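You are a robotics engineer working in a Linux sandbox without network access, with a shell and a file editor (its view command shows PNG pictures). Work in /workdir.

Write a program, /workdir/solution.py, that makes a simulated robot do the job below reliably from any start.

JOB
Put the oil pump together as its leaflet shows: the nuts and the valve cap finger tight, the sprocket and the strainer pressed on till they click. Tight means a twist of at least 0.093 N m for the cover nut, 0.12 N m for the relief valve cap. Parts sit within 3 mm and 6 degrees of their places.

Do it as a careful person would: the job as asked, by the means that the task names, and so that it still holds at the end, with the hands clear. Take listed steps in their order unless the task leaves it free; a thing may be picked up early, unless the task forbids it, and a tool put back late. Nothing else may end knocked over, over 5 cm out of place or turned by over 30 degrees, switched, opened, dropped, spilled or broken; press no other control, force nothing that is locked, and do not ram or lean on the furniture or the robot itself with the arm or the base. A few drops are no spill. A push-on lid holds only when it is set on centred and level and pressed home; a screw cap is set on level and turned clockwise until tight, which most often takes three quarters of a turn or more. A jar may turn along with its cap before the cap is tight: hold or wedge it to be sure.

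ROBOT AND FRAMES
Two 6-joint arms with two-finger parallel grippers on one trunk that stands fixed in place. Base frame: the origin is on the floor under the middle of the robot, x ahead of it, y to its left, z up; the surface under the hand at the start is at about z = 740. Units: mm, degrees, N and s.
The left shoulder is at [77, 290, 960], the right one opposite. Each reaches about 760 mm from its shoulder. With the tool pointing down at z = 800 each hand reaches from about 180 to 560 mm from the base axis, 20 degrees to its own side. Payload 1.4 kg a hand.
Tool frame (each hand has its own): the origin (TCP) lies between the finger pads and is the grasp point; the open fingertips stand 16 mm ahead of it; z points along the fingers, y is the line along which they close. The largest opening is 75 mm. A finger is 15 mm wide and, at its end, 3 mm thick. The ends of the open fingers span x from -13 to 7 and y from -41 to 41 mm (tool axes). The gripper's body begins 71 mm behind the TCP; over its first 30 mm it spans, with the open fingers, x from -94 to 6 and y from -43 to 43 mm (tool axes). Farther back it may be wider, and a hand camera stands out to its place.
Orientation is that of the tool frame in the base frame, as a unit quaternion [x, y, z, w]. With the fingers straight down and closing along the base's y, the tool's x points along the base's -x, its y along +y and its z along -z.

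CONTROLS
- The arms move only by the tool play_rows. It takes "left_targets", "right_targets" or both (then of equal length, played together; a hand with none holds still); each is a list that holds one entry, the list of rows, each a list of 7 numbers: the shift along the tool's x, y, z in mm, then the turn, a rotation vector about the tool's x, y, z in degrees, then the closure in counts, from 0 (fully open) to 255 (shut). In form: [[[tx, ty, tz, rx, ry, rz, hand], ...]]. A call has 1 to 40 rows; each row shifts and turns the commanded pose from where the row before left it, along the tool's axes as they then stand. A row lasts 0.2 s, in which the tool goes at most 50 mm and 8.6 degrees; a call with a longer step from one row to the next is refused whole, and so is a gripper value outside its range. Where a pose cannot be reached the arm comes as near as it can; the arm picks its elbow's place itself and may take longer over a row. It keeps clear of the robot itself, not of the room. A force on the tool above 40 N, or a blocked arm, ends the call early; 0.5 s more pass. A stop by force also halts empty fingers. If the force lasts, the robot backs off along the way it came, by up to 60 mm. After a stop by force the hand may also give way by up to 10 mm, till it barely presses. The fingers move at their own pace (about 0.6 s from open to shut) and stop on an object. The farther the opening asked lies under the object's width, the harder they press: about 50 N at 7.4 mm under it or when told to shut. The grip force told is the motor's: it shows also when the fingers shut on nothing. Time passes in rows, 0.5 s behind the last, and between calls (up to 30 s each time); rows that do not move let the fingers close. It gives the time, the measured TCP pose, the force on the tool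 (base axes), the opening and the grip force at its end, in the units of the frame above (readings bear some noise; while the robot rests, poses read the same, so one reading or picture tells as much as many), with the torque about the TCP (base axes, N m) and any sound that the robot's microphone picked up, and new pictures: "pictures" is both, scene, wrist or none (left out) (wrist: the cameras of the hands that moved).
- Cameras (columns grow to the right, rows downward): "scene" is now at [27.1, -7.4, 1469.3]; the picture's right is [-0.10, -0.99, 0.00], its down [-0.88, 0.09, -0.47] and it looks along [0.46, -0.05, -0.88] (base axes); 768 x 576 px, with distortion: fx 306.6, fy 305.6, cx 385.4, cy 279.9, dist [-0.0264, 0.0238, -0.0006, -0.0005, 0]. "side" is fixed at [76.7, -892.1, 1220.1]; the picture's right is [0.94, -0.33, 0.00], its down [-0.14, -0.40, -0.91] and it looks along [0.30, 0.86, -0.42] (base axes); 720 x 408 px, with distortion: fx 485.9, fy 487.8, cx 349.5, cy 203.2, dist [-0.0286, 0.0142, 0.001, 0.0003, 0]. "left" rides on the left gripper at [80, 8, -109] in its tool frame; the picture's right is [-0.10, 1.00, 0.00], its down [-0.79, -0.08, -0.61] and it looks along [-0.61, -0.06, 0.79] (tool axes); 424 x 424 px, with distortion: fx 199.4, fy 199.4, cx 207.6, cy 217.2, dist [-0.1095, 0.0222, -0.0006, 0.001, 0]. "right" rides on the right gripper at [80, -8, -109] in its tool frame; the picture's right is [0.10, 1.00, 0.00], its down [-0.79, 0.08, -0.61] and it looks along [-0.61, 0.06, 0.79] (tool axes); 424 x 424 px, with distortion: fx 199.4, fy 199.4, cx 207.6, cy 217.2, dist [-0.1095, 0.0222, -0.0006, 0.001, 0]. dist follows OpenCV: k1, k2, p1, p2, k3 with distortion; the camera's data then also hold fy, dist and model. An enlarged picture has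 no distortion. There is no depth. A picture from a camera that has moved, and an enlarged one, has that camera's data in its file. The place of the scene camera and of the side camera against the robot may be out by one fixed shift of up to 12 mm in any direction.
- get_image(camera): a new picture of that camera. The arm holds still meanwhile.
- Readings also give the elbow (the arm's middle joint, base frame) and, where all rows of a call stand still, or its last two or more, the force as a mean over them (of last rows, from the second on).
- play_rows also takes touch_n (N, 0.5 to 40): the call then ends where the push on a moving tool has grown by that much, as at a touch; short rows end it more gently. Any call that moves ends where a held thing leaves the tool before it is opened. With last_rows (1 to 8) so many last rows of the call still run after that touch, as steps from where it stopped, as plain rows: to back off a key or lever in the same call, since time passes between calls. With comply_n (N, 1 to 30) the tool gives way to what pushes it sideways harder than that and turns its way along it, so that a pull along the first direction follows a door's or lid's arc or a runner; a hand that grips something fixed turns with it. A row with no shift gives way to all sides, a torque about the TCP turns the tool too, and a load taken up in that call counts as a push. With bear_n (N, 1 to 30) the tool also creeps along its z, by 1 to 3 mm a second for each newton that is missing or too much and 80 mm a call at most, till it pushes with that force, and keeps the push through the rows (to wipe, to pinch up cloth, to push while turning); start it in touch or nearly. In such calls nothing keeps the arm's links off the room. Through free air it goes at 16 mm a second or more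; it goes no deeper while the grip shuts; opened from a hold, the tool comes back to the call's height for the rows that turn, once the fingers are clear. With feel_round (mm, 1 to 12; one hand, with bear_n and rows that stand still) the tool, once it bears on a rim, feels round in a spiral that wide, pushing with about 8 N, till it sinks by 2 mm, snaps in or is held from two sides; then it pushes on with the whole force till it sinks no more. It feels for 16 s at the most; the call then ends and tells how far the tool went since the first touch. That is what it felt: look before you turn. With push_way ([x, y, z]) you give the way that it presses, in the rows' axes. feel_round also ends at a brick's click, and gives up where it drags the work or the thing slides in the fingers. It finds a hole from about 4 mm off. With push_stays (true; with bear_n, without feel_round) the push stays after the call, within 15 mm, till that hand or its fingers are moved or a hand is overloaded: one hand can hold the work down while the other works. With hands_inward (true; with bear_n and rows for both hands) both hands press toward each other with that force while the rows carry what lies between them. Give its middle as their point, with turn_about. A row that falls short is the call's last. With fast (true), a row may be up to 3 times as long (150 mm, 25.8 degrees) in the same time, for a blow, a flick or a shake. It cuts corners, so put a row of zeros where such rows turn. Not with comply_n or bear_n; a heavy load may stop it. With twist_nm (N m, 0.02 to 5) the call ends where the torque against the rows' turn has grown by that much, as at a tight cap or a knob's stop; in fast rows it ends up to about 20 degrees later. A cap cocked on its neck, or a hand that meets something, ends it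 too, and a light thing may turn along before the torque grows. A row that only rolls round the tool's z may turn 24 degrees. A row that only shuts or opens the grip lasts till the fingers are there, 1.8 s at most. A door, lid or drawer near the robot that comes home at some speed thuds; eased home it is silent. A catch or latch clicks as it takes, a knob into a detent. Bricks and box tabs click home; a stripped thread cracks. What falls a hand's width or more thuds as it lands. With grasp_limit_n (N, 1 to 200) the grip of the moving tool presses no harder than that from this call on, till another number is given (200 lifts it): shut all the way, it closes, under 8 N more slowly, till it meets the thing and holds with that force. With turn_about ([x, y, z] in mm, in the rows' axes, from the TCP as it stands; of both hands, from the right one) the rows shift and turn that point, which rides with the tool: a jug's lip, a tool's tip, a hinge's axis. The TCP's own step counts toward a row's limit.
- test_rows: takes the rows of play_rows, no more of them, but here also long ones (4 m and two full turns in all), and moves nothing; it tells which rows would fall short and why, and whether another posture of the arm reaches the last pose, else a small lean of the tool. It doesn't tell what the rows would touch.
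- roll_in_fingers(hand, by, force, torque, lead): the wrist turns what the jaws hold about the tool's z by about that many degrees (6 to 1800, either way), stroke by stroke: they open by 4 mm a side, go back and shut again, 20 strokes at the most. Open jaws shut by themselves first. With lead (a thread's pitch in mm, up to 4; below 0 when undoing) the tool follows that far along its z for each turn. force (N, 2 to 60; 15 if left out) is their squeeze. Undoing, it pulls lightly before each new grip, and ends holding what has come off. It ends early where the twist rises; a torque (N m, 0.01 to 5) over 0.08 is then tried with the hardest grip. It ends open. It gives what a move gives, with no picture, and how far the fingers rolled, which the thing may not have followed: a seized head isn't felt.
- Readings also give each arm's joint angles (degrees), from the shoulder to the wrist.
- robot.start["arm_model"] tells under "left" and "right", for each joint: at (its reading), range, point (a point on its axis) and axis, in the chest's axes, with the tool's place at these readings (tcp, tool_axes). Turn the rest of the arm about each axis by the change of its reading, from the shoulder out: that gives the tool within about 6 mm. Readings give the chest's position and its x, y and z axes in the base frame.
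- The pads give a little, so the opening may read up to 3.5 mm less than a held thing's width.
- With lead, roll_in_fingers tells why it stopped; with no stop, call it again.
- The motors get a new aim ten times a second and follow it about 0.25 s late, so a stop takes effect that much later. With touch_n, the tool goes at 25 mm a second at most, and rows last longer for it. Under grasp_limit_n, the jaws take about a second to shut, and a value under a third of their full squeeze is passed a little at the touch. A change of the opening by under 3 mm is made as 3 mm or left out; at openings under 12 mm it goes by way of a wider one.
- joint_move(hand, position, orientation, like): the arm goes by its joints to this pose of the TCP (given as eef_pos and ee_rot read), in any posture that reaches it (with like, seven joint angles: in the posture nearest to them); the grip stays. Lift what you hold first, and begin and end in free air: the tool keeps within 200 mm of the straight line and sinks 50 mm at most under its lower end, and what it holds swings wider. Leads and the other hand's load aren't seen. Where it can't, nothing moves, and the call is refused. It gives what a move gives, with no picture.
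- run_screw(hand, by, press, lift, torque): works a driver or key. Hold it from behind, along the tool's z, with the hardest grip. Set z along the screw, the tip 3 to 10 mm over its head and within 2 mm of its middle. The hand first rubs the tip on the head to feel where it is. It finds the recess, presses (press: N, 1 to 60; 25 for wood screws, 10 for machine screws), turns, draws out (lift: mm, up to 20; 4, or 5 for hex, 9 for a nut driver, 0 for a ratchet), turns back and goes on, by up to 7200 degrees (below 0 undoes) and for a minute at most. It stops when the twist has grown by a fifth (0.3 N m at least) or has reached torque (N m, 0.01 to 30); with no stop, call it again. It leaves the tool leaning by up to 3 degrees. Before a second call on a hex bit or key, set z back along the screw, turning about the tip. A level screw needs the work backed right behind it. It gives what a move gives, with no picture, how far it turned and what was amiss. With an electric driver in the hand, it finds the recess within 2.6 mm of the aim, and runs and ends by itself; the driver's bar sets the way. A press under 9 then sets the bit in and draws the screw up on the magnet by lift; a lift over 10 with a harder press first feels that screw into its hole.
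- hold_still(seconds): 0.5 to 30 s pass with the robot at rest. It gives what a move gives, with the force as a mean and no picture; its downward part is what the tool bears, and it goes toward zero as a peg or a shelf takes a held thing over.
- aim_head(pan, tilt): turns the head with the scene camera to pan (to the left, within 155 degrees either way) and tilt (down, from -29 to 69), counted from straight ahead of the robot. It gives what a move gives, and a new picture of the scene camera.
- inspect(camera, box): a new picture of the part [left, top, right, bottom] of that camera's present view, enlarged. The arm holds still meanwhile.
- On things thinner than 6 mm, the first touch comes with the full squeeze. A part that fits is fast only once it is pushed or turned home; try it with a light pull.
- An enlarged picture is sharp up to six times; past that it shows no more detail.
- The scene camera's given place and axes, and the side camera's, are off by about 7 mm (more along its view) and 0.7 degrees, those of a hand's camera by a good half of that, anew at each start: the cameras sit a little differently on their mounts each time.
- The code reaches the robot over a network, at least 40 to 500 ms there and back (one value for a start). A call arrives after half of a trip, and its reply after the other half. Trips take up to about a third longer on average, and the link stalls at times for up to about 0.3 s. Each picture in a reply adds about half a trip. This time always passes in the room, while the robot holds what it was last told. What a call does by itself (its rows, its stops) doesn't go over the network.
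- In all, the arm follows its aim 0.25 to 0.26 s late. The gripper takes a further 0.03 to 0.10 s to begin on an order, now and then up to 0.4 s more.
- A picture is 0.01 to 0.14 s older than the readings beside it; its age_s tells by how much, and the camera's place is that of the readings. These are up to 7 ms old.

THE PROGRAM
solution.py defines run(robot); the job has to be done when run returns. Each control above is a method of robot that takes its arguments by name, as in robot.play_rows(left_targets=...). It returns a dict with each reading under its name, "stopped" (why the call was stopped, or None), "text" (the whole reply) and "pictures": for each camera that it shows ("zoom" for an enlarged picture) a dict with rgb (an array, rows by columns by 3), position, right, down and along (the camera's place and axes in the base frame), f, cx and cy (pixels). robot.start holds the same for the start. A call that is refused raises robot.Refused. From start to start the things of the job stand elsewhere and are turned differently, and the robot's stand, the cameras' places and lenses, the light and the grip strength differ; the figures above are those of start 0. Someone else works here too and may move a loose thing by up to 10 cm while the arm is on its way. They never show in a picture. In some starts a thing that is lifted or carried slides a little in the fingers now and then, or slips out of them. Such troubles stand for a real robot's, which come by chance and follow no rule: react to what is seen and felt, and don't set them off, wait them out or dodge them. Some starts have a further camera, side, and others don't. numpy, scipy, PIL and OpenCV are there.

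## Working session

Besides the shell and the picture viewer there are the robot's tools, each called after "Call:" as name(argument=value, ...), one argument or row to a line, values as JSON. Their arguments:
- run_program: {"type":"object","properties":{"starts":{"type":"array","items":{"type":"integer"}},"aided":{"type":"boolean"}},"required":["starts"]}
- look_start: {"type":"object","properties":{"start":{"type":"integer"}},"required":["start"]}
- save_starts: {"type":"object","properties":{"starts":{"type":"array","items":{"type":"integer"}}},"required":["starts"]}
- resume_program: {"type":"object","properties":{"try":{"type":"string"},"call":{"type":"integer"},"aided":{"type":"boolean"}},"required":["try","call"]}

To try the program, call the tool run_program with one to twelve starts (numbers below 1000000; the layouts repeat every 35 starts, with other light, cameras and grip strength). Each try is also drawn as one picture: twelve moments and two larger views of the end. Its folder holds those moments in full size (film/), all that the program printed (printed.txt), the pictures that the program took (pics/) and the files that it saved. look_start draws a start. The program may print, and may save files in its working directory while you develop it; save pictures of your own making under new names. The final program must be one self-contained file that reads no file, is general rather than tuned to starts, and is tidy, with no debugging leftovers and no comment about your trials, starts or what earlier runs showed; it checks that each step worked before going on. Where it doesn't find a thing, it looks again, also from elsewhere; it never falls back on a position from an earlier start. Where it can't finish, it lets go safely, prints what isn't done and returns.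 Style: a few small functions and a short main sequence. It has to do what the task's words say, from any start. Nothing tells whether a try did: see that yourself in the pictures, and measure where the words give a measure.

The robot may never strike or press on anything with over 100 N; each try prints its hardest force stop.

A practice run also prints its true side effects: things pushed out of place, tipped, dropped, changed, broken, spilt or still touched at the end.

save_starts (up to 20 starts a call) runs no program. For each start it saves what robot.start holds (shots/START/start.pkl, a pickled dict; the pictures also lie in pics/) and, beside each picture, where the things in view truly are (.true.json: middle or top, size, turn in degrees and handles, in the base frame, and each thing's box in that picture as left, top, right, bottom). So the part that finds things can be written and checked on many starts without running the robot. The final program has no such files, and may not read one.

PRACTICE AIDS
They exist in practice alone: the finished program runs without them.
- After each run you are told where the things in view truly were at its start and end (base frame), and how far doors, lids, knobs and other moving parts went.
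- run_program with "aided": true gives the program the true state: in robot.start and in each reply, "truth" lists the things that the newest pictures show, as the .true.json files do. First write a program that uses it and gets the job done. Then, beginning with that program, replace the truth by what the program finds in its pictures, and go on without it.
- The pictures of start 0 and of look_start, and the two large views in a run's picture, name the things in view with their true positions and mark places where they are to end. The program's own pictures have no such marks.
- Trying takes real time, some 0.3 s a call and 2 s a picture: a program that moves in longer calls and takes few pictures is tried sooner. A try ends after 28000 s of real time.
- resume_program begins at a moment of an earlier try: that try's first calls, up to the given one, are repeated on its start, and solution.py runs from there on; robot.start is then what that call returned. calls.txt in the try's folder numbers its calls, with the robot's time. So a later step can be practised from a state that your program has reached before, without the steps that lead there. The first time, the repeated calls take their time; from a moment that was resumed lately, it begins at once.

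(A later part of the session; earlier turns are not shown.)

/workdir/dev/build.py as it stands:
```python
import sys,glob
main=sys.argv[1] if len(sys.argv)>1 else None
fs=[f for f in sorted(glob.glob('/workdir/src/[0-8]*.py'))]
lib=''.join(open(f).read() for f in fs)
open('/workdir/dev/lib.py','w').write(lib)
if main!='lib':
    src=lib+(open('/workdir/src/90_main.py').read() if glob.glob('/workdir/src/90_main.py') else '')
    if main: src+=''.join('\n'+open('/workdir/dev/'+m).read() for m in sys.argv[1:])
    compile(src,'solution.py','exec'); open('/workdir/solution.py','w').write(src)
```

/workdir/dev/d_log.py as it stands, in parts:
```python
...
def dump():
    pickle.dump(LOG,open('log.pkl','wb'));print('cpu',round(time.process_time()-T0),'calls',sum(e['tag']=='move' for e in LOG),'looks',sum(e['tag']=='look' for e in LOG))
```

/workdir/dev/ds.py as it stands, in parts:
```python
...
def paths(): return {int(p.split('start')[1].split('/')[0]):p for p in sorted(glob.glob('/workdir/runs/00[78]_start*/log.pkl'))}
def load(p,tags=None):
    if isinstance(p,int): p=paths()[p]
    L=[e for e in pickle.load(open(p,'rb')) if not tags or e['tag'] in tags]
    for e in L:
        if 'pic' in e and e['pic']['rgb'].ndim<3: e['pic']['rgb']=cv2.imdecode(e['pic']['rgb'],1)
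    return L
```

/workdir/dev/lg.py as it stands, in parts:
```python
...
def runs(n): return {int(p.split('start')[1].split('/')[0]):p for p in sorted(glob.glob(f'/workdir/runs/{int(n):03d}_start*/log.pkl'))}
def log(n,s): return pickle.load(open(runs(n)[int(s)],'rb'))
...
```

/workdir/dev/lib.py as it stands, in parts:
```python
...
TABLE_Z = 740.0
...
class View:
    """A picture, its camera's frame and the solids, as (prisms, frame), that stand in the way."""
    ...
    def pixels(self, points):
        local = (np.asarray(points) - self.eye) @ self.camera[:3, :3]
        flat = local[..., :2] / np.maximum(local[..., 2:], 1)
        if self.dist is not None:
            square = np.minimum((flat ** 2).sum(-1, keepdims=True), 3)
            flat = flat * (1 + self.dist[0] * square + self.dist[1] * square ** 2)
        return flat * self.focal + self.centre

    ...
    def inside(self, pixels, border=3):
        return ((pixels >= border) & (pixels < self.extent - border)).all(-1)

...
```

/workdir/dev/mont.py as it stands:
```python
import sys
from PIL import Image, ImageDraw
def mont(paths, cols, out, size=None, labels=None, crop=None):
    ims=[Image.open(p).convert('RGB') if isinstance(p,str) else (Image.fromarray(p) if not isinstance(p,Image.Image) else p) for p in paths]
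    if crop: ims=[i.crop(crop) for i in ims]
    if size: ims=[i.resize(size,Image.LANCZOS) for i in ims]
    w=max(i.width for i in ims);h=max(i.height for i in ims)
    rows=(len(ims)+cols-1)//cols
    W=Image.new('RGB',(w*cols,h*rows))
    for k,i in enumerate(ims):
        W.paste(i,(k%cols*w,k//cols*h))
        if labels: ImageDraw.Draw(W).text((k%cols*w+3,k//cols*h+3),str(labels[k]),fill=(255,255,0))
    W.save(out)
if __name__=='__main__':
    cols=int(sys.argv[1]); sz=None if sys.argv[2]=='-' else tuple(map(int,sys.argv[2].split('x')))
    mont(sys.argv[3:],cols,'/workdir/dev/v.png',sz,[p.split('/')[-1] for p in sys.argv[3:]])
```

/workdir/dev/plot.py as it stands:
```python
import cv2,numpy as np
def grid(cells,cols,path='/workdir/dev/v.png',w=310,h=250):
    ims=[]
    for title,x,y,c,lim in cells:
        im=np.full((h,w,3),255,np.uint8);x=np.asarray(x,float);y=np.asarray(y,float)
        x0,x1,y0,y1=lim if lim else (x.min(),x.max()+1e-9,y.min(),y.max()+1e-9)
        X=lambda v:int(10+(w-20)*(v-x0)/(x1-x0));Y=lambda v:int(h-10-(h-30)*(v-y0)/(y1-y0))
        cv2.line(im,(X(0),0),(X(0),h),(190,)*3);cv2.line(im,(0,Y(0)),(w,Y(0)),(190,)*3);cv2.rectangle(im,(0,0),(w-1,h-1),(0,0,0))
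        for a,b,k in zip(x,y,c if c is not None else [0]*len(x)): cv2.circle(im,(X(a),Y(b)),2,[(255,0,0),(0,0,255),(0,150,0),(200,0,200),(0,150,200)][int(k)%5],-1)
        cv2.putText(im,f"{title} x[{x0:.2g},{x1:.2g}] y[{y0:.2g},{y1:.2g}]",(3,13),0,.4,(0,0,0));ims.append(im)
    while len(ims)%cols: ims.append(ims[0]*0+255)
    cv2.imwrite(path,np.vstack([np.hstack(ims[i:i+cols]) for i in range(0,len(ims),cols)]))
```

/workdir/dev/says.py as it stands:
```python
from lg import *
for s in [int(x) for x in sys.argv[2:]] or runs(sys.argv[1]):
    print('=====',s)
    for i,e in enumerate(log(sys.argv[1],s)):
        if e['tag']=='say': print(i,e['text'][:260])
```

```bash
cd /workdir/dev; export OPENBLAS_NUM_THREADS=1; cat > t.py <<'E'
from lg import *
import collections
C=collections.Counter()
for s in runs(17):
    for e in log(17,s):
        if e['tag']=='move' and e['stopped']: C[(e['by'][-4:][0],e['by'][-3],e['stopped'][:200])]+=1
for k,v in C.items(): print(v,k)
E
python3 t.py; python3 says.py 17 19 | sed -n '/>> nut/,$p' | grep "stroke\|seen" | tail -42 | cut -c1-150; python3 says.py 17 8 | grep "stroke\|seen" | head -14| cut -c1-170
```

```text
1 ('tighten', 'swing', 'stopped in row 6 (right hand): the torque grew by the amount asked; the commanded pose is now the measured one')
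6 ('tighten', 'swing', 'stopped in row 2 (right hand): the torque grew by the amount asked; the commanded pose is now the measured one')
1 ('tighten', 'swing', 'stopped in row 7 (left hand): the torque grew by the amount asked; the commanded pose is now the measured one')
3 ('tighten', 'swing', 'stopped in row 3 (left hand): the torque grew by the amount asked; the commanded pose is now the measured one')
1 ('tighten', 'swing', 'stopped in row 19 (right hand): the torque grew by the amount asked; the commanded pose is now the measured one')
2 ('tighten', 'swing', 'stopped in row 7 (right hand): the torque grew by the amount asked; the commanded pose is now the measured one')
1 ('tighten', 'swing', 'stopped in row 3 (right hand): the torque grew by the amount asked; the commanded pose is now the measured one')
2 ('press', 'push', 'stopped in row 11 (right hand): the arm was blocked; the commanded pose is now the measured one')
1 ('tighten', 'swing', 'stopped in row 10 (right hand): the torque grew by the amount asked; the commanded pose is now the measured one')
1 ('press', 'push', 'stopped in row 6 (right hand): the force on the tool passed its limit at 40 N (the readings are from after the stop); the commanded pose is now the measured one')
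243   stroke 181 of 181: at [47.3 -0.6 64.1] tilt 0.7 yaw -150 F [-0.4, -1.2, 0.3] Mz 0.01 w 12.0 lag -4.0  
250   stroke 180 of 180: at [47.5 -0.4 64.1] tilt 0.4 yaw -149 F [0.4, -0.4, 0.1] Mz 0.04 w 12.0 lag 1.9  
254   seen 0.84 high 3.0 [46.7 -0.1 63.5  0.2 -0.2 30.5]
259   stroke 180 of 181: at [46.9 -1.  63. ] tilt 0.3 yaw -149 F [1.8, -0.5, -1.1] Mz 0.05 w 12.0 lag -2.7  
265   stroke 180 of 181: at [47.4 -0.4 62.6] tilt 0.2 yaw -149 F [1.0, 1.4, -0.3] Mz 0.03 w 12.0 lag -2.1  
269   seen 0.82 high 2.1 [46.6 -0.2 62.6  0.1 -0.  30.8]
274   stroke 180 of 181: at [47.1 -0.6 61.6] tilt 0.7 yaw -150 F [0.6, 0.6, 0.1] Mz 0.04 w 12.0 lag -2.1  
281   stroke 136 of 180: at [47.5  0.5 62.3] tilt 0.5 yaw -106 F [0.7, -0.2, 0.2] Mz -0.05 w 12.0 lag 0.0 stopped in row 19 (right hand): the torq 
285   seen 0.76 high 0.6 [46.6 -0.5 61.1  0.1 -0.1 73.8]
290   stroke 3 of 44: at [47.5 -0.8 61.1] tilt 0.3 yaw 71 F [-0.6, -0.1, -0.6] Mz -0.09 w 12.0 lag 0.0 stopped in row 2 (right hand): the torqu 
294   seen 0.76 high 0.2 [46.8 -0.2 60.7  0.  -0.1 70.5]
330   seen 0.77 high 7.0 [-46.1  30.1  67.5   0.2  -0.4 -69.5]
339   stroke 120 of 120: at [-46.9  30.8  66.9] tilt 0.5 yaw 170 F [-1.4, 1.0, 1.7] Mz 0.02 w 12.0 lag 7.0  
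346   stroke 120 of 120: at [-47.1  30.8  66.6] tilt 0.6 yaw -129 F [-1.8, 1.3, 0.6] Mz 0.05 w 12.0 lag 2.7  
350   seen 0.81 high 6.0 [-46.1  30.1  66.5  -0.1  -0.3  -9.5]
356   stroke 120 of 120: at [-46.4  30.5  65.7] tilt 1.1 yaw -130 F [-1.0, 0.4, -0.9] Mz 0.03 w 15.2 lag -0.2  
362   stroke 120 of 120: at [-47.2  31.2  65.7] tilt 0.7 yaw -129 F [-2.7, 1.4, 2.1] Mz 0.05 w 12.0 lag 5.2  
366   seen 0.80 high 4.9 [-45.9  30.1  65.4  -0.2  -0.3  -8.9]
372   stroke 121 of 121: at [-46.8  30.7  65. ] tilt 0.7 yaw -130 F [-1.7, 1.2, -1.0] Mz 0.02 w 12.0 lag -1.5  
378   stroke 120 of 120: at [-46.7  30.2  65. ] tilt 0.9 yaw -130 F [-1.6, 1.0, -0.8] Mz -0.03 w 12.0 lag 2.8  
382   seen 0.82 high 4.7 [-46.5  30.2  65.2  -0.2  -0.3  -9.7]
388   stroke 120 of 120: at [-45.8  30.7  65.2] tilt 1.1 yaw -130 F [3.9, -2.5, 0.7] Mz 0.0 w 12.0 lag -2.6  
394   stroke 120 of 120: at [-45.   29.9  65.4] tilt 1.0 yaw -129 F [3.9, -2.4, 0.1] Mz -0.03 w 12.0 lag -0.0  
398   seen 0.80 high 3.5 [-46.2  30.1  64.   -0.2  -0.3  -9.6]
403   stroke 120 of 120: at [-46.4  30.7  63.4] tilt 0.8 yaw -129 F [-0.4, -0.2, 2.0] Mz 0.0 w 12.0 lag 0.4  
410   stroke 120 of 121: at [-46.4  30.6  63.2] tilt 1.0 yaw -129 F [0.0, 0.1, 0.3] Mz 0.0 w 12.0 lag -3.3  
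414   seen 0.81 high 2.8 [-46.3  30.1  63.3  -0.1  -0.3 -10.1]
419   stroke 120 of 120: at [-46.4  30.8  62.8] tilt 1.2 yaw -130 F [-2.1, 1.0, 0.6] Mz 0.0 w 12.0 lag 0.5  
425   stroke 120 of 120: at [-46.4  30.5  63.1] tilt 0.9 yaw -130 F [-1.3, 1.5, 0.1] Mz 0.0 w 12.0 lag 1.9  
429   seen 0.80 high 1.7 [-46.   30.   62.2  -0.2  -0.3 -10.1]
435   stroke 119 of 120: at [-47.7  31.6  62.4] tilt 0.7 yaw -129 F [4.3, -2.4, -0.2] Mz 0.04 w 12.0 lag -3.4  
441   stroke 120 of 121: at [-47.2  31.1  61.8] tilt 1.0 yaw -129 F [-0.1, 1.0, 1.6] Mz 0.04 w 12.0 lag 2.8  
445   seen 0.81 high 1.0 [-46.1  30.1  61.5  -0.1  -0.3  -9.5]
451   stroke 120 of 120: at [-46.1  30.5  61.6] tilt 1.0 yaw -130 F [3.2, -1.4, 0.9] Mz -0.01 w 12.0 lag -1.7  
457   stroke 120 of 120: at [-46.9  30.6  61. ] tilt 0.8 yaw -130 F [-2.8, 0.4, 0.2] Mz 0.06 w 12.0 lag -0.6  
461   seen 0.81 high 0.1 [-46.1  30.1  60.6  -0.1  -0.3  -9.5]
467   stroke 120 of 121: at [-46.7  30.6  59.8] tilt 1.2 yaw -129 F [-0.7, 0.3, -0.6] Mz 0.06 w 12.0 lag -3.5  
474   stroke 14 of 121: at [-47.2  30.9  60.4] tilt 0.1 yaw -23 F [-0.5, 1.4, -0.9] Mz -0.06 w 12.0 lag 0.0 stopped in row 3 (left hand): the torque 
478   seen 0.81 high 0.4 [-45.8  29.6  60.9   0.1  -0.   96. ]
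483   stroke 5 of 46: at [-47.2  31.2  60.8] tilt 0.2 yaw 91 F [-0.9, -0.2, -0.2] Mz -0.12 w 12.0 lag 0.0 stopped in row 3 (left hand): the torque 
487   seen 0.84 high 0.1 [-46.3  30.2  60.6  -0.1  -0.1  30. ]
531   seen 0.77 high -1.8 [-91.7   0.4  30.2  -0.1  -0.1  57.7]
95   seen 0.63 high 0.0 [ 94.   0.  16.   0.   0. -80.]
127   seen 0.68 high 0.0 [  94.    0.   38.   -0.   -0. -180.]
160   seen 0.72 high 4.2 [94.2 -0.  70.2  0.  -0.  20.6]
168   stroke 140 of 141: at [93.6  0.6 69.5] tilt 0.6 yaw -119 F [-1.4, -2.2, 2.4] Mz 0.06 w 20.8 lag 5.6  
175   stroke 180 of 181: at [92.9  2.  69.6] tilt 0.6 yaw -59 F [-0.1, 0.0, 2.4] Mz 0.02 w 20.8 lag 1.5  
179   seen 0.79 high 2.0 [ 94.1  -0.2  68.    0.5  -0.5 121.4]
184   stroke 180 of 181: at [93.   1.4 67.8] tilt 0.5 yaw -59 F [2.9, 3.2, -0.4] Mz 0.11 w 20.8 lag -2.0  
190   stroke 180 of 181: at [93.6  1.4 67.7] tilt 0.2 yaw -59 F [1.1, 1.0, 0.9] Mz 0.03 w 20.8 lag -1.3  
194   seen 0.76 high 1.5 [ 94.4  -0.5  67.5   0.1  -0.3 121.1]
200   stroke 180 of 181: at [92.6  2.8 67.1] tilt 0.7 yaw -59 F [1.5, 0.9, 1.7] Mz 0.04 w 20.8 lag -0.5  
206   stroke 42 of 181: at [94.3  1.4 67.5] tilt 1.2 yaw 79 F [0.5, 1.4, 1.8] Mz -0.07 w 20.8 lag 0.0 stopped in row 7 (right hand): the torqu 
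210   seen 0.69 high 1.0 [ 94.7   0.8  67.   -0.2  -0.2 -99.8]
215   stroke 1 of 20: at [94.6  0.7 66.7] tilt 0.3 yaw -101 F [-1.7, -0.3, 0.4] Mz -0.07 w 21.1 lag 0.0 stopped in row 2 (right hand): the torqu 
219   seen 0.75 high -0.7 [ 94.1  -0.1  65.3   0.2  -0.  140.5]
```

```bash
cd /workdir/dev; export OPENBLAS_NUM_THREADS=1; cat ds.py; cat d_collect.py | head -40; cat > t.py <<'E'
from lg import *
import collections
print(collections.Counter(str(e['extra'].get('heard')) for n in (16,17) for s in runs(n) for e in log(n,s) if e['tag']=='move'))
E
python3 t.py
```

```text
import sys,pickle,cv2,glob,numpy as np
sys.path.insert(0,'/workdir/dev')
from mont import mont
def paths(): return {int(p.split('start')[1].split('/')[0]):p for p in sorted(glob.glob('/workdir/runs/00[78]_start*/log.pkl'))}
def load(p,tags=None):
    if isinstance(p,int): p=paths()[p]
    L=[e for e in pickle.load(open(p,'rb')) if not tags or e['tag'] in tags]
    for e in L:
        if 'pic' in e and e['pic']['rgb'].ndim<3: e['pic']['rgb']=cv2.imdecode(e['pic']['rgb'],1)
    return L
import pickle
def run(robot):
    LOG=[]
    def keep(pic): return {**pic,'rgb':cv2.imencode('.png',pic['rgb'])[1]}
    class A:
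        def __init__(s,name):
            s.name=name;s.side=1 if name=='left' else -1;s.foot=frame((60,300*s.side,960));s.note(robot.start);s.cmd=s.q.copy();s.g=0
        def note(s,r):
            s.q=backward(inv(s.foot)@frame(r[s.name+'_eef_pos'],Rotation.from_quat(r[s.name+'_ee_rot']).as_matrix()));s.w=r[s.name+'_grip_width']
        def go(s,q):
            n=1
            while True:
                T=forward(np.linspace(s.cmd,q,n+1));rows=np.array([twist(inv(a)@b) for a,b in zip(T,T[1:])])
                if norm(rows[:,:3],axis=1).max()<48 and norm(rows[:,3:],axis=1).max()<8.4: break
                n+=1
            rows=[[*map(float,r),s.g] for r in rows]+[[0]*6+[s.g]]
            for i in range(0,len(rows),40):
                r=robot.play_rows(**{s.name+'_targets':[rows[i:i+40]]})
                if r['stopped']: print('stopped',r['stopped'])
            s.cmd=np.array(q,float);s.note(r)
        def cam(s): return s.foot@forward(s.q)@s.mount()
        def mount(s): return frame((80.1,7.85*s.side,-109.2),Rotation.from_matrix(np.c_[(-.0976*s.side,.9952,0),(-.787,-.0772*s.side,-.612),(-.609,-.0597*s.side,.791)]).as_matrix())
        def zoom(s,tag,P,w,**k):
            v=View(robot.start['pictures'][s.name],s.cam());c=np.clip(v.pixels(np.array(P,float)),w/2,424-w/2)
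            r=robot.inspect(camera=s.name,box=[float(x) for x in (*(c-w/2),*(c+w/2))])
            LOG.append(dict(tag=tag,hand=s.name,q=s.q.copy(),cmd=s.cmd.copy(),w=s.w,pic=keep(r['pictures']['zoom']),**k))
        def park(s): s.go([40*s.side,-22,112,86,0,0])
    arms=[A('left'),A('right')]
    for a in arms: a.park()
    r=robot.aim_head(pan=0,tilt=60);base=View(r['pictures']['scene'])
    TT={(t['name'],*t['centre']):t for t in robot.start['truth']+r['truth'] if 'size' in t}
    TT=list(TT.values())
    LOG.append(dict(tag='base',pic=keep(r['pictures']['scene']),truth=TT))
    def szoom(tag,P,f,**k):
        size=base.extent*base.focal[0]/f;c=np.clip(base.pixels(np.array(P,float)),size/2,base.extent-size/2)
        r=robot.inspect(camera='scene',box=[float(np.clip(x,0,m)) for x,m in zip((*(c-size/2),*(c+size/2)),(768,576)*2)])
        LOG.append(dict(tag=tag,pic=keep(r['pictures']['zoom']),**k))
    for x in (300,600):
        for y in (-660,-330,0,330,600): szoom('tile',(x,y,750),1300)
    body=[t for t in TT if t['name']=='oil pump body'][0];B=np.array(body['centre'])
Counter({'None': 2845, 'snap': 16})
```

```bash
cd /workdir/dev; export OPENBLAS_NUM_THREADS=1; cat > t.py <<'E'
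from lib import *
import ds
from mont import mont
ims=[]
for s in (26,1,6,9):
    L=ds.load(s,('base',));v=View(L[0]['pic']);im=v.rgb.copy()
    for x in range(0,1001,100):
        for y in range(-900,901,100):
            p=v.pixels(np.array([x,y,740.]))
            if v.inside(p): cv2.circle(im,tuple(p.astype(int)),1 if x%500 or y%500 else 3,(0,255,0),-1)
    ims.append(im)
mont(ims,2,'v.png',None,['26','1','6','9'])
E
python3 t.py
```

```text
(no output)
```

View /workdir/dev/v.png

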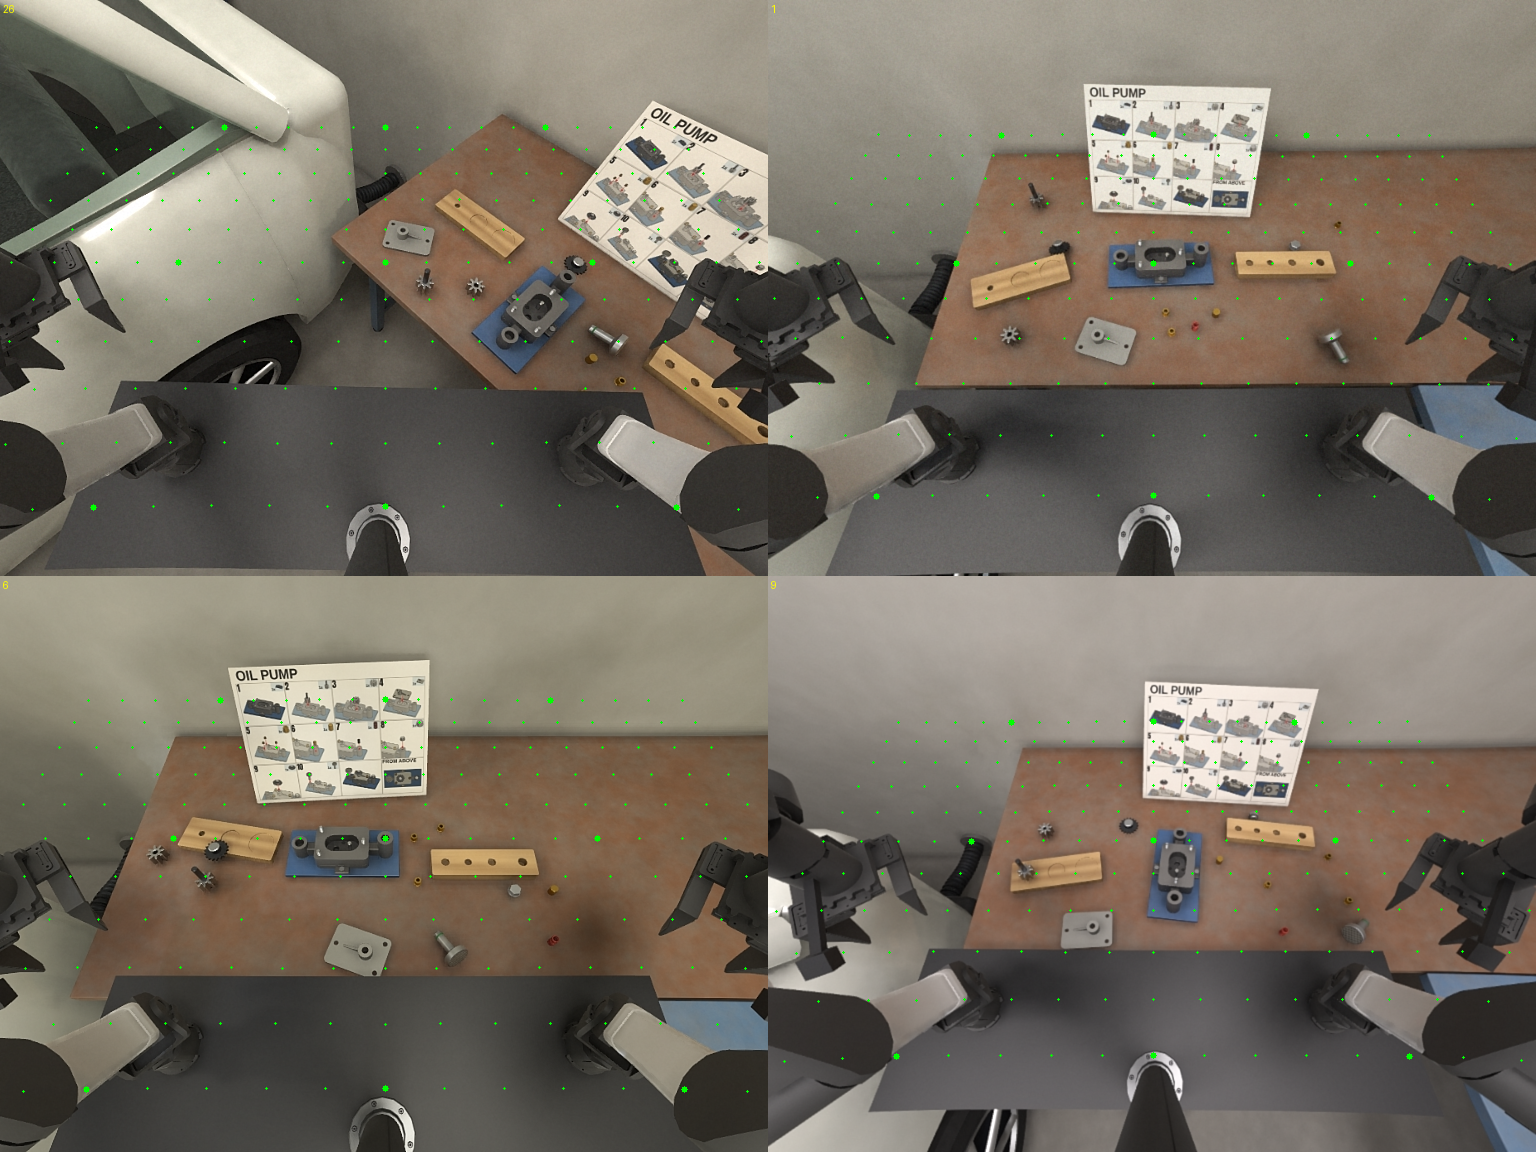

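```bash
cd /workdir/dev; export OPENBLAS_NUM_THREADS=1; cat > mos.py <<'E'
from lib import *
import ds,pickle
def mosaic(pics,scale=1.5,x=(90,860),y=(-860,720)):
    eye=np.array(pics[0]['position'],float);f=scale*(eye[2]-TABLE_Z)
    size=np.array([y[1]-y[0],x[1]-x[0]])*scale
    pic=dict(position=eye,right=(0,-1,0),down=(-1,0,0),along=(0,0,-1),f=f,cx=(y[1]-eye[1])*scale,cy=(x[1]-eye[0])*scale)
    K=lambda p:np.array([[p['f'],0,p['cx']],[0,p.get('fy',p['f']),p['cy']],[0,0,1]])@np.array([p['right'],p['down'],p['along']],float)
    tot=0;W=0
    for p in pics:
        h,w=p['rgb'].shape[:2];H=K(pic)@inv(K(p))
        wt=np.minimum.outer(np.minimum(np.arange(h),np.arange(h)[::-1]),np.minimum(np.arange(w),np.arange(w)[::-1])).astype(np.float32)**2
        wt=cv2.warpPerspective(wt,H,tuple(size.astype(int)))[...,None]
        tot=tot+wt*cv2.warpPerspective(p['rgb'],H,tuple(size.astype(int)),flags=cv2.INTER_CUBIC,borderMode=cv2.BORDER_REPLICATE);W=W+wt
    pic['rgb']=(tot/np.maximum(W,1e-6)).round().astype(np.uint8);return pic
if __name__=='__main__':
    M={}
    for s in ds.paths():
        L=ds.load(s,('base','tile'));M[s]=dict(base=L[0]['pic'],tiles=[e['pic'] for e in L[1:]],truth=L[0]['truth'])
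    pickle.dump(M,open('/tmp/tiles.pkl','wb'))
    print(list(M),{k:v for k,v in M[1]['tiles'][0].items() if k!='rgb'})
    a=mosaic(M[9]['tiles'])['rgb'];b=mosaic(M[31]['tiles'])['rgb']
    cv2.imwrite('v.png',cv2.resize(np.vstack([a[150:1000],b[150:1000]]),None,fx=.8,fy=.8,interpolation=cv2.INTER_AREA)[...,::-1])
E
python3 build.py lib; python3 mos.py
```

```text
[2, 26, 0, 1, 10, 11, 12, 13, 16, 28, 31, 6, 8, 9] {'position': array([3.0600e+01, 1.0000e-01, 1.4721e+03]), 'right': array([ 0.0017, -1.    ,  0.    ]), 'down': array([-0.8665, -0.0014, -0.4991]), 'along': array([ 4.991e-01,  8.000e-04, -8.665e-01]), 'f': 1285.8, 'cx': -666.4, 'cy': 70.9, 'age_s': 0.032}
```

View /workdir/dev/v.png

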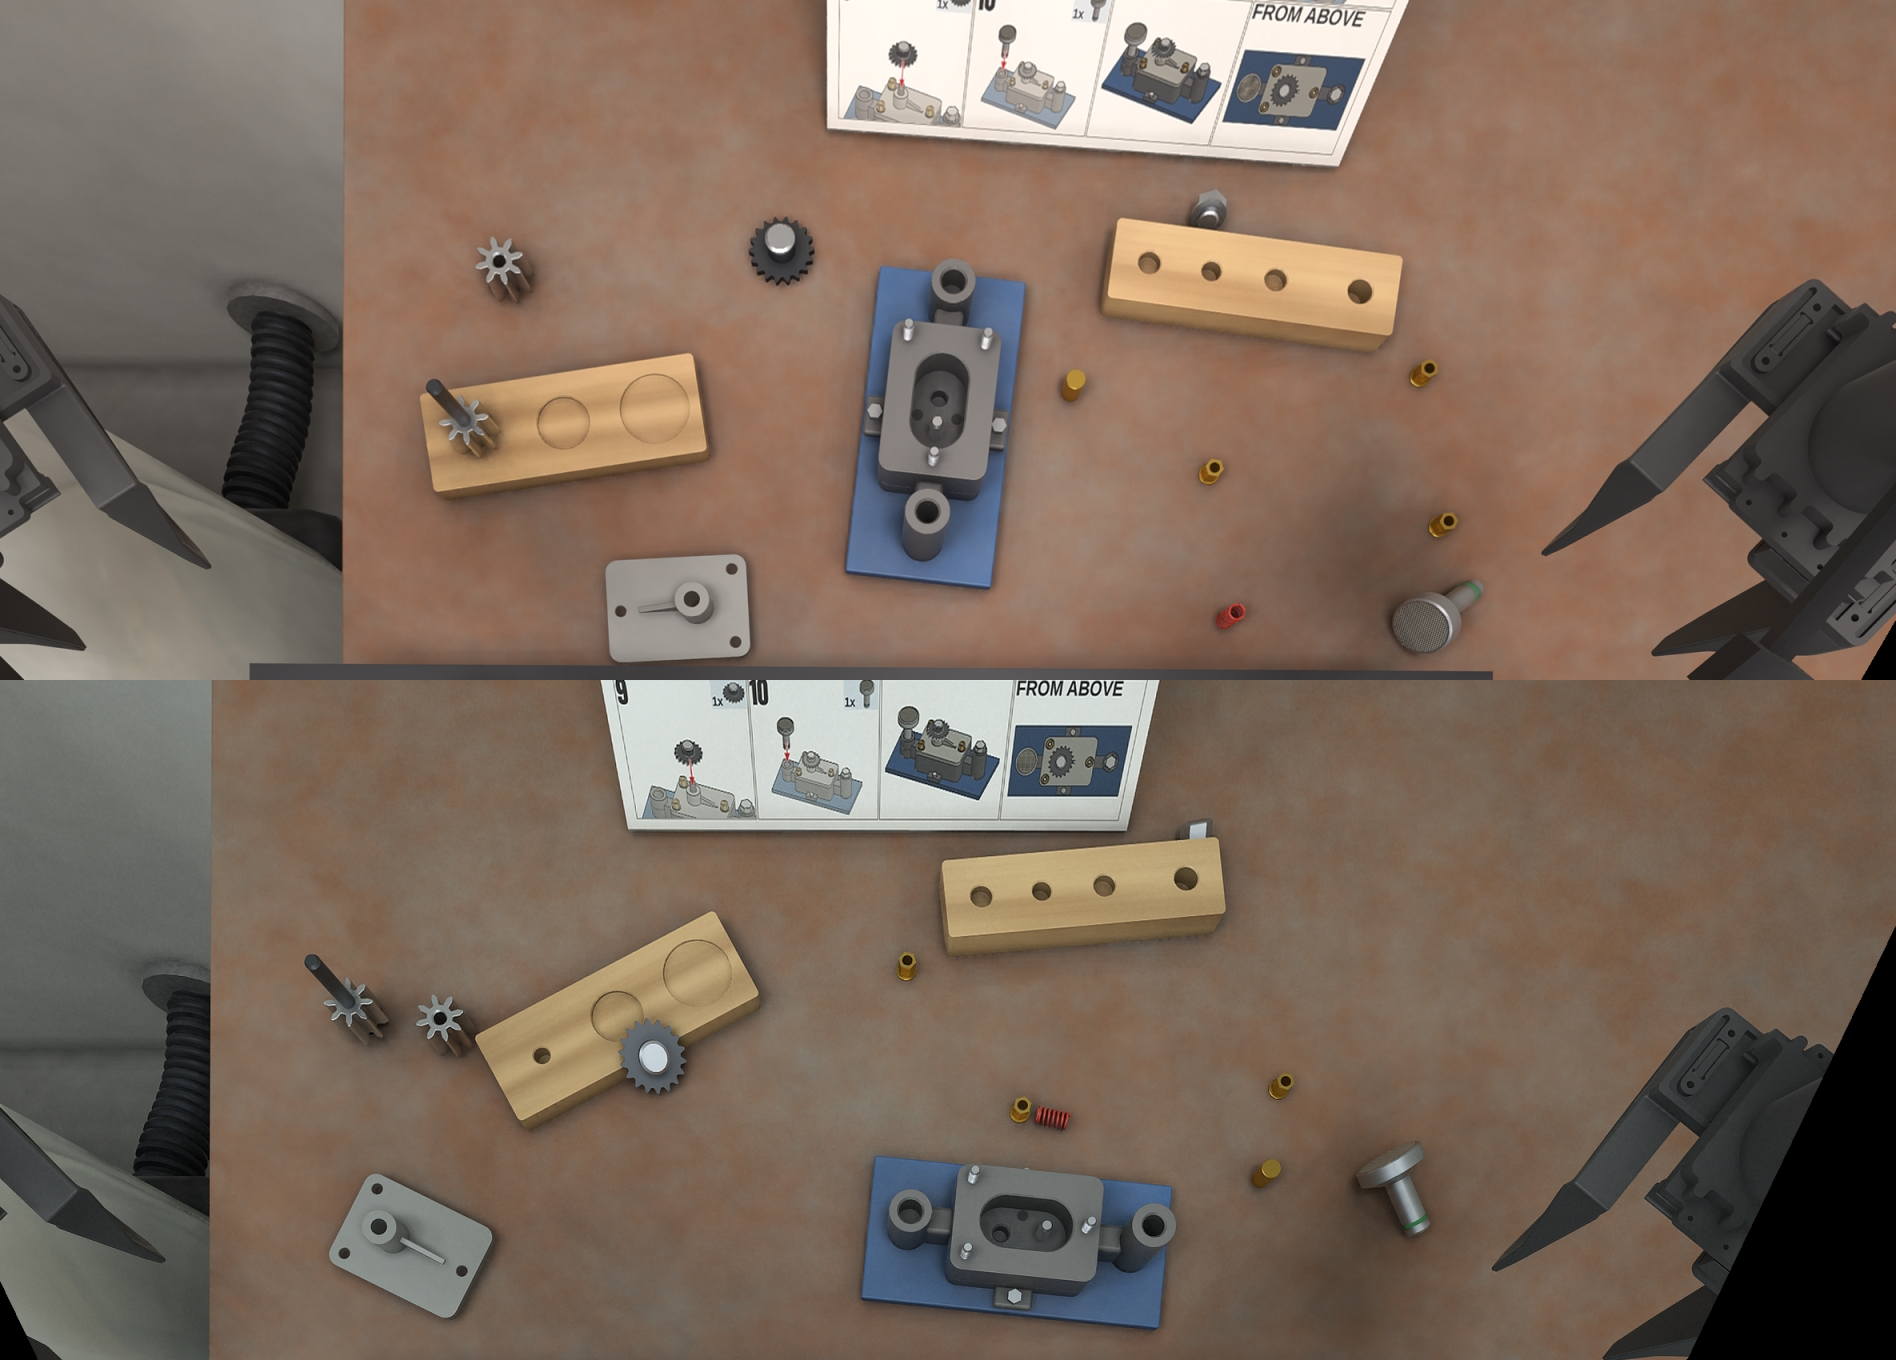

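```bash
cd /workdir/dev; export OPENBLAS_NUM_THREADS=1; cat > t.py <<'E'
from mos import *
from plot import grid
np.set_printoptions(precision=2,suppress=True,linewidth=200)
M=pickle.load(open('/tmp/tiles.pkl','rb'));C=[];ims=[]
for s,m in M.items():
    p=mosaic(m['tiles']);m['top']=p;rgb=cv2.blur(p['rgb'],(3,3)).astype(np.float32)+4;v=View(p)
    lo=rgb.min(2);white=np.median(rgb[lo>np.percentile(lo,98)],0)
    l=np.log(rgb/white);f=np.dstack([l[...,0]-l[...,1],l[...,1]-l[...,2],l[...,1]])
    X=[];rng=np.random.default_rng(0)
    tab=f[rng.integers(350,850,400),rng.integers(600,1800,400)];X+=[(*a,0) for a in tab]
    for t in m['truth']:
        k={'cover nut':1,'relief plunger':1,'relief spring':1,'valve board':2,'gear board':2,'pump cover':3,'relief valve cap':4,'pickup strainer':4,'idler gear':4,'drive gear':4,'drive sprocket':4}.get(t['name'])
        if k:
            q=v.pixels(np.array(t['centre'])+rng.uniform(-.25,.25,(15,3))*min(t['size'][:2]));q=q[v.inside(q)].astype(int);X+=[(*a,k) for a in f[q[:,1],q[:,0]]]
    X=np.array(X);C.append((f"s{s} {white.astype(int)}",X[:,0],X[:,1],X[:,3],(-.3,1.2,-.3,1.3)))
    print(s,white,'table',np.median(tab,0),'wood',np.median(X[X[:,3]==2],0)[:3],'cover',np.median(X[X[:,3]==3],0)[:3])
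pickle.dump(M,open('/tmp/tiles.pkl','wb'))
grid(C[:12],4,w=440,h=380)
E
python3 t.py
```

```text
2 [254. 237. 217.] table [ 0.21  0.15 -0.78] wood [ 0.19  0.32 -0.4 ] cover [ 0.    0.01 -0.5 ]
26 [257. 246. 227.] table [ 0.03  0.04 -0.78] wood [ 0.19  0.32 -0.45] cover [-0.01  0.01 -0.57]
0 [259. 259. 243.] table [ 0.21  0.2  -0.65] wood [ 0.21  0.35 -0.35] cover [ 0.01  0.06 -0.35]
1 [247. 246. 238.] table [ 0.22  0.17 -0.72] wood [ 0.23  0.35 -0.41] cover [ 0.02  0.03 -0.39]
10 [237. 241. 243.] table [ 0.19  0.14 -0.63] wood [ 0.2   0.31 -0.41] cover [-0.02 -0.01 -0.43]
11 [235. 230. 221.] table [ 0.19  0.16 -0.64] wood [ 0.16  0.29 -0.19] cover [-0.01  0.01 -0.29]
12 [232. 228. 217.] table [ 0.19  0.14 -0.69] wood [ 0.18  0.31 -0.3 ] cover [-0.01  0.   -0.38]
13 [256. 247. 224.] table [ 0.2   0.15 -0.73] wood [ 0.19  0.32 -0.4 ] cover [-0.01  0.01 -0.38]
16 [220. 225. 221.] table [ 0.17  0.11 -0.68] wood [ 0.18  0.29 -0.3 ] cover [-0.03 -0.01 -0.4 ]
28 [225. 220. 212.] table [ 0.18  0.13 -0.58] wood [ 0.18  0.29 -0.33] cover [-0.02 -0.01 -0.23]
31 [219. 226. 222.] table [ 0.2   0.16 -0.75] wood [ 0.17  0.3  -0.37] cover [-0.01  0.01 -0.58]
6 [239. 233. 212.] table [ 0.2   0.16 -0.82] wood [ 0.19  0.31 -0.42] cover [-0.    0.03 -0.58]
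8 [225. 235. 239.] table [ 0.19  0.13 -0.81] wood [ 0.17  0.3  -0.45] cover [-0.02  0.   -0.76]
9 [259. 254. 245.] table [ 0.22  0.14 -0.75] wood [ 0.22  0.31 -0.48] cover [ 0.01  0.   -0.48]
```

View /workdir/dev/v.png

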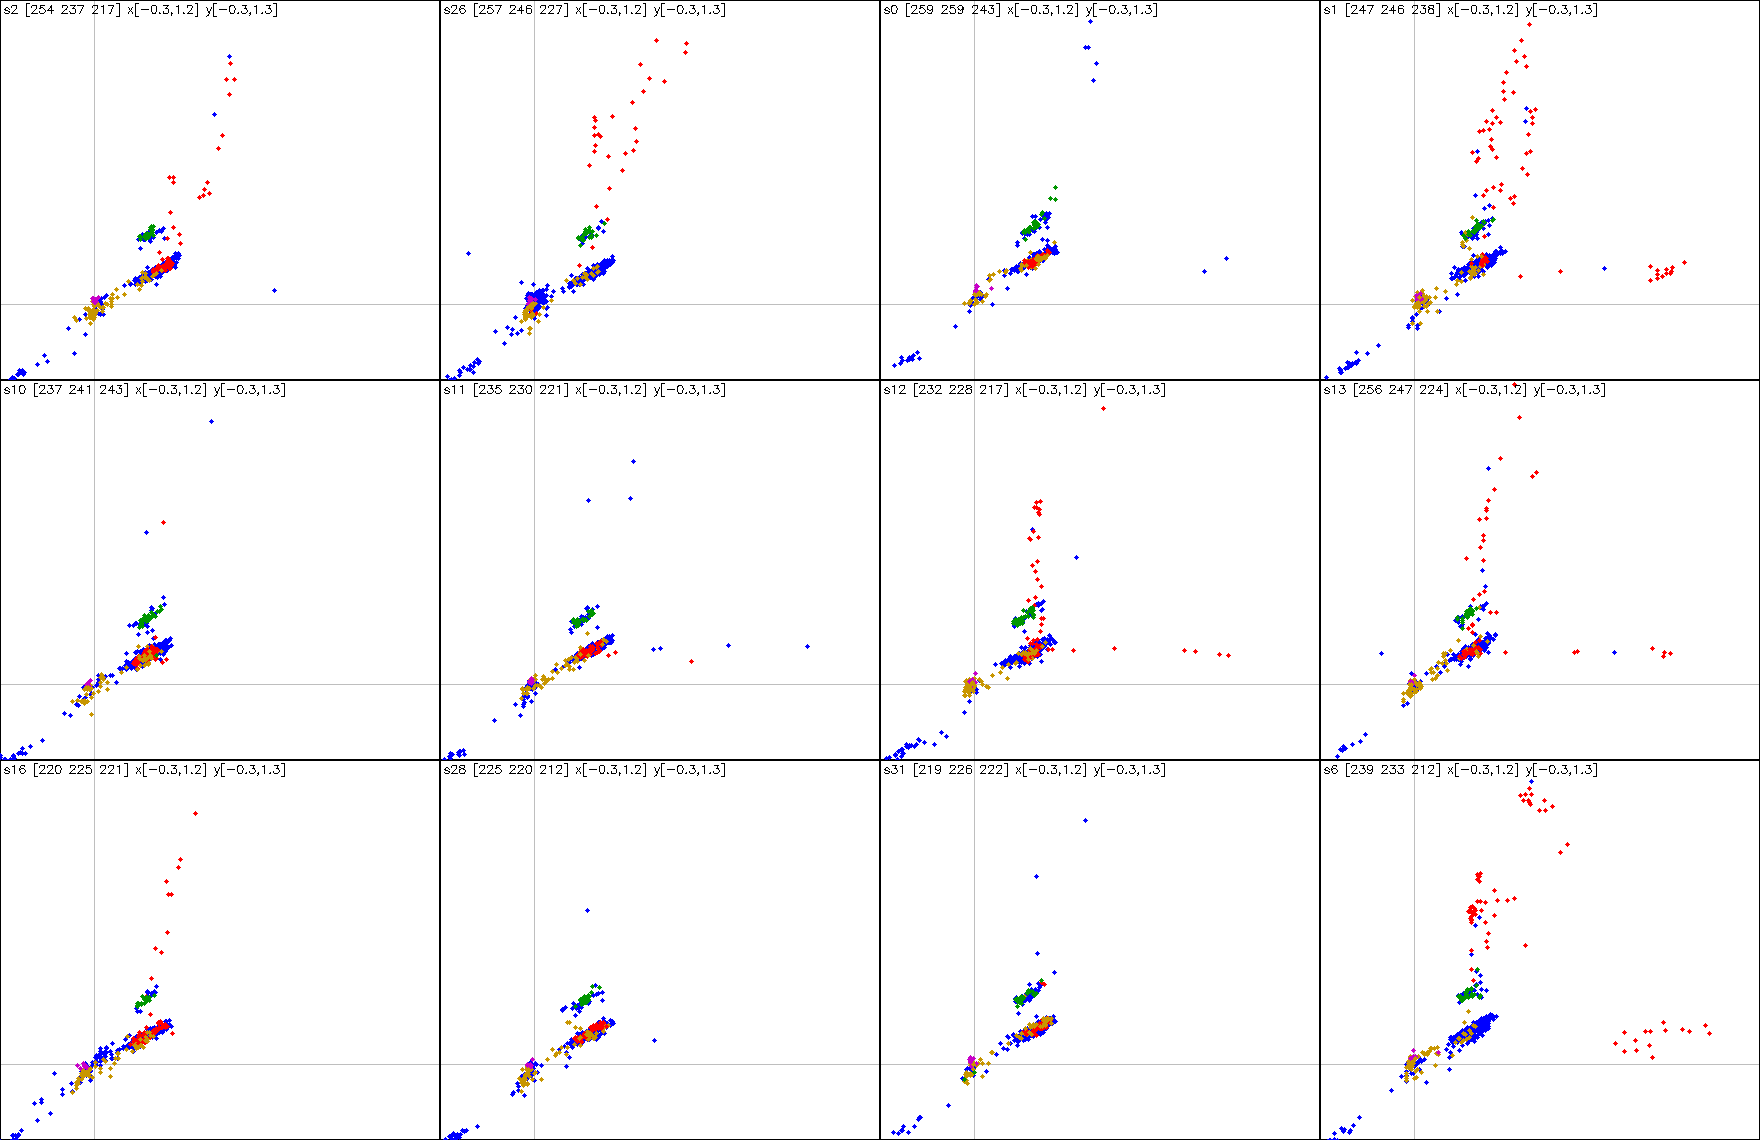

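```bash
cd /workdir/dev; export OPENBLAS_NUM_THREADS=1; cat > t.py <<'E'
import json,glob,collections
D=collections.defaultdict(list);names=collections.Counter()
for n in range(35):
    TT={(t['name'],*t['centre']):t for f in glob.glob(f'/workdir/shots/{n}/pics/*.true.json') for t in json.load(open(f))['things'] if 'size' in t}
    for t in TT.values():
        names[t['name']]+=1
        if t.get('tilt') and not(t['name']=='pickup strainer' and t['tilt']==74) or t['centre'][2]-t['size'][2]/2>743 and not t.get('tilt'): D[t['name']].append((n,t.get('tilt'),[round(c) for c in t['centre']]))
for k,v in D.items(): print(k,v)
print(names)
E
python3 t.py
```

```text
drive sprocket [(1, 22, [535, 230, 759]), (6, 0, [459, 375, 768]), (11, 21, [583, 487, 759]), (13, 29, [457, 250, 761]), (15, 23, [386, 384, 759]), (17, 0, [494, 230, 768]), (18, 36, [538, 251, 764]), (21, 34, [460, 351, 763]), (23, 27, [513, 404, 760]), (27, 21, [364, -51, 759]), (31, 37, [445, 163, 764])]
drive gear [(2, 108, [433, 513, 755]), (9, 0, [371, 319, 790]), (12, 90, [528, 256, 759])]
relief plunger [(8, 90, [315, -332, 748])]
relief valve cap [(9, 104, [557, -273, 753]), (31, 46, [640, -288, 752])]
idler gear [(11, 90, [477, 435, 759])]
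pickup strainer [(13, 75, [440, -339, 757])]
relief spring [(31, 90, [404, -166, 747])]
Counter({'cover nut': 105, 'oil pump body': 35, 'drive gear': 35, 'idler gear': 35, 'pump cover': 35, 'relief plunger': 35, 'relief spring': 35, 'drive sprocket': 35, 'relief valve cap': 35, 'pickup strainer': 35, 'gear board': 35, 'valve board': 34, 'oil pump leaflet': 5})
```

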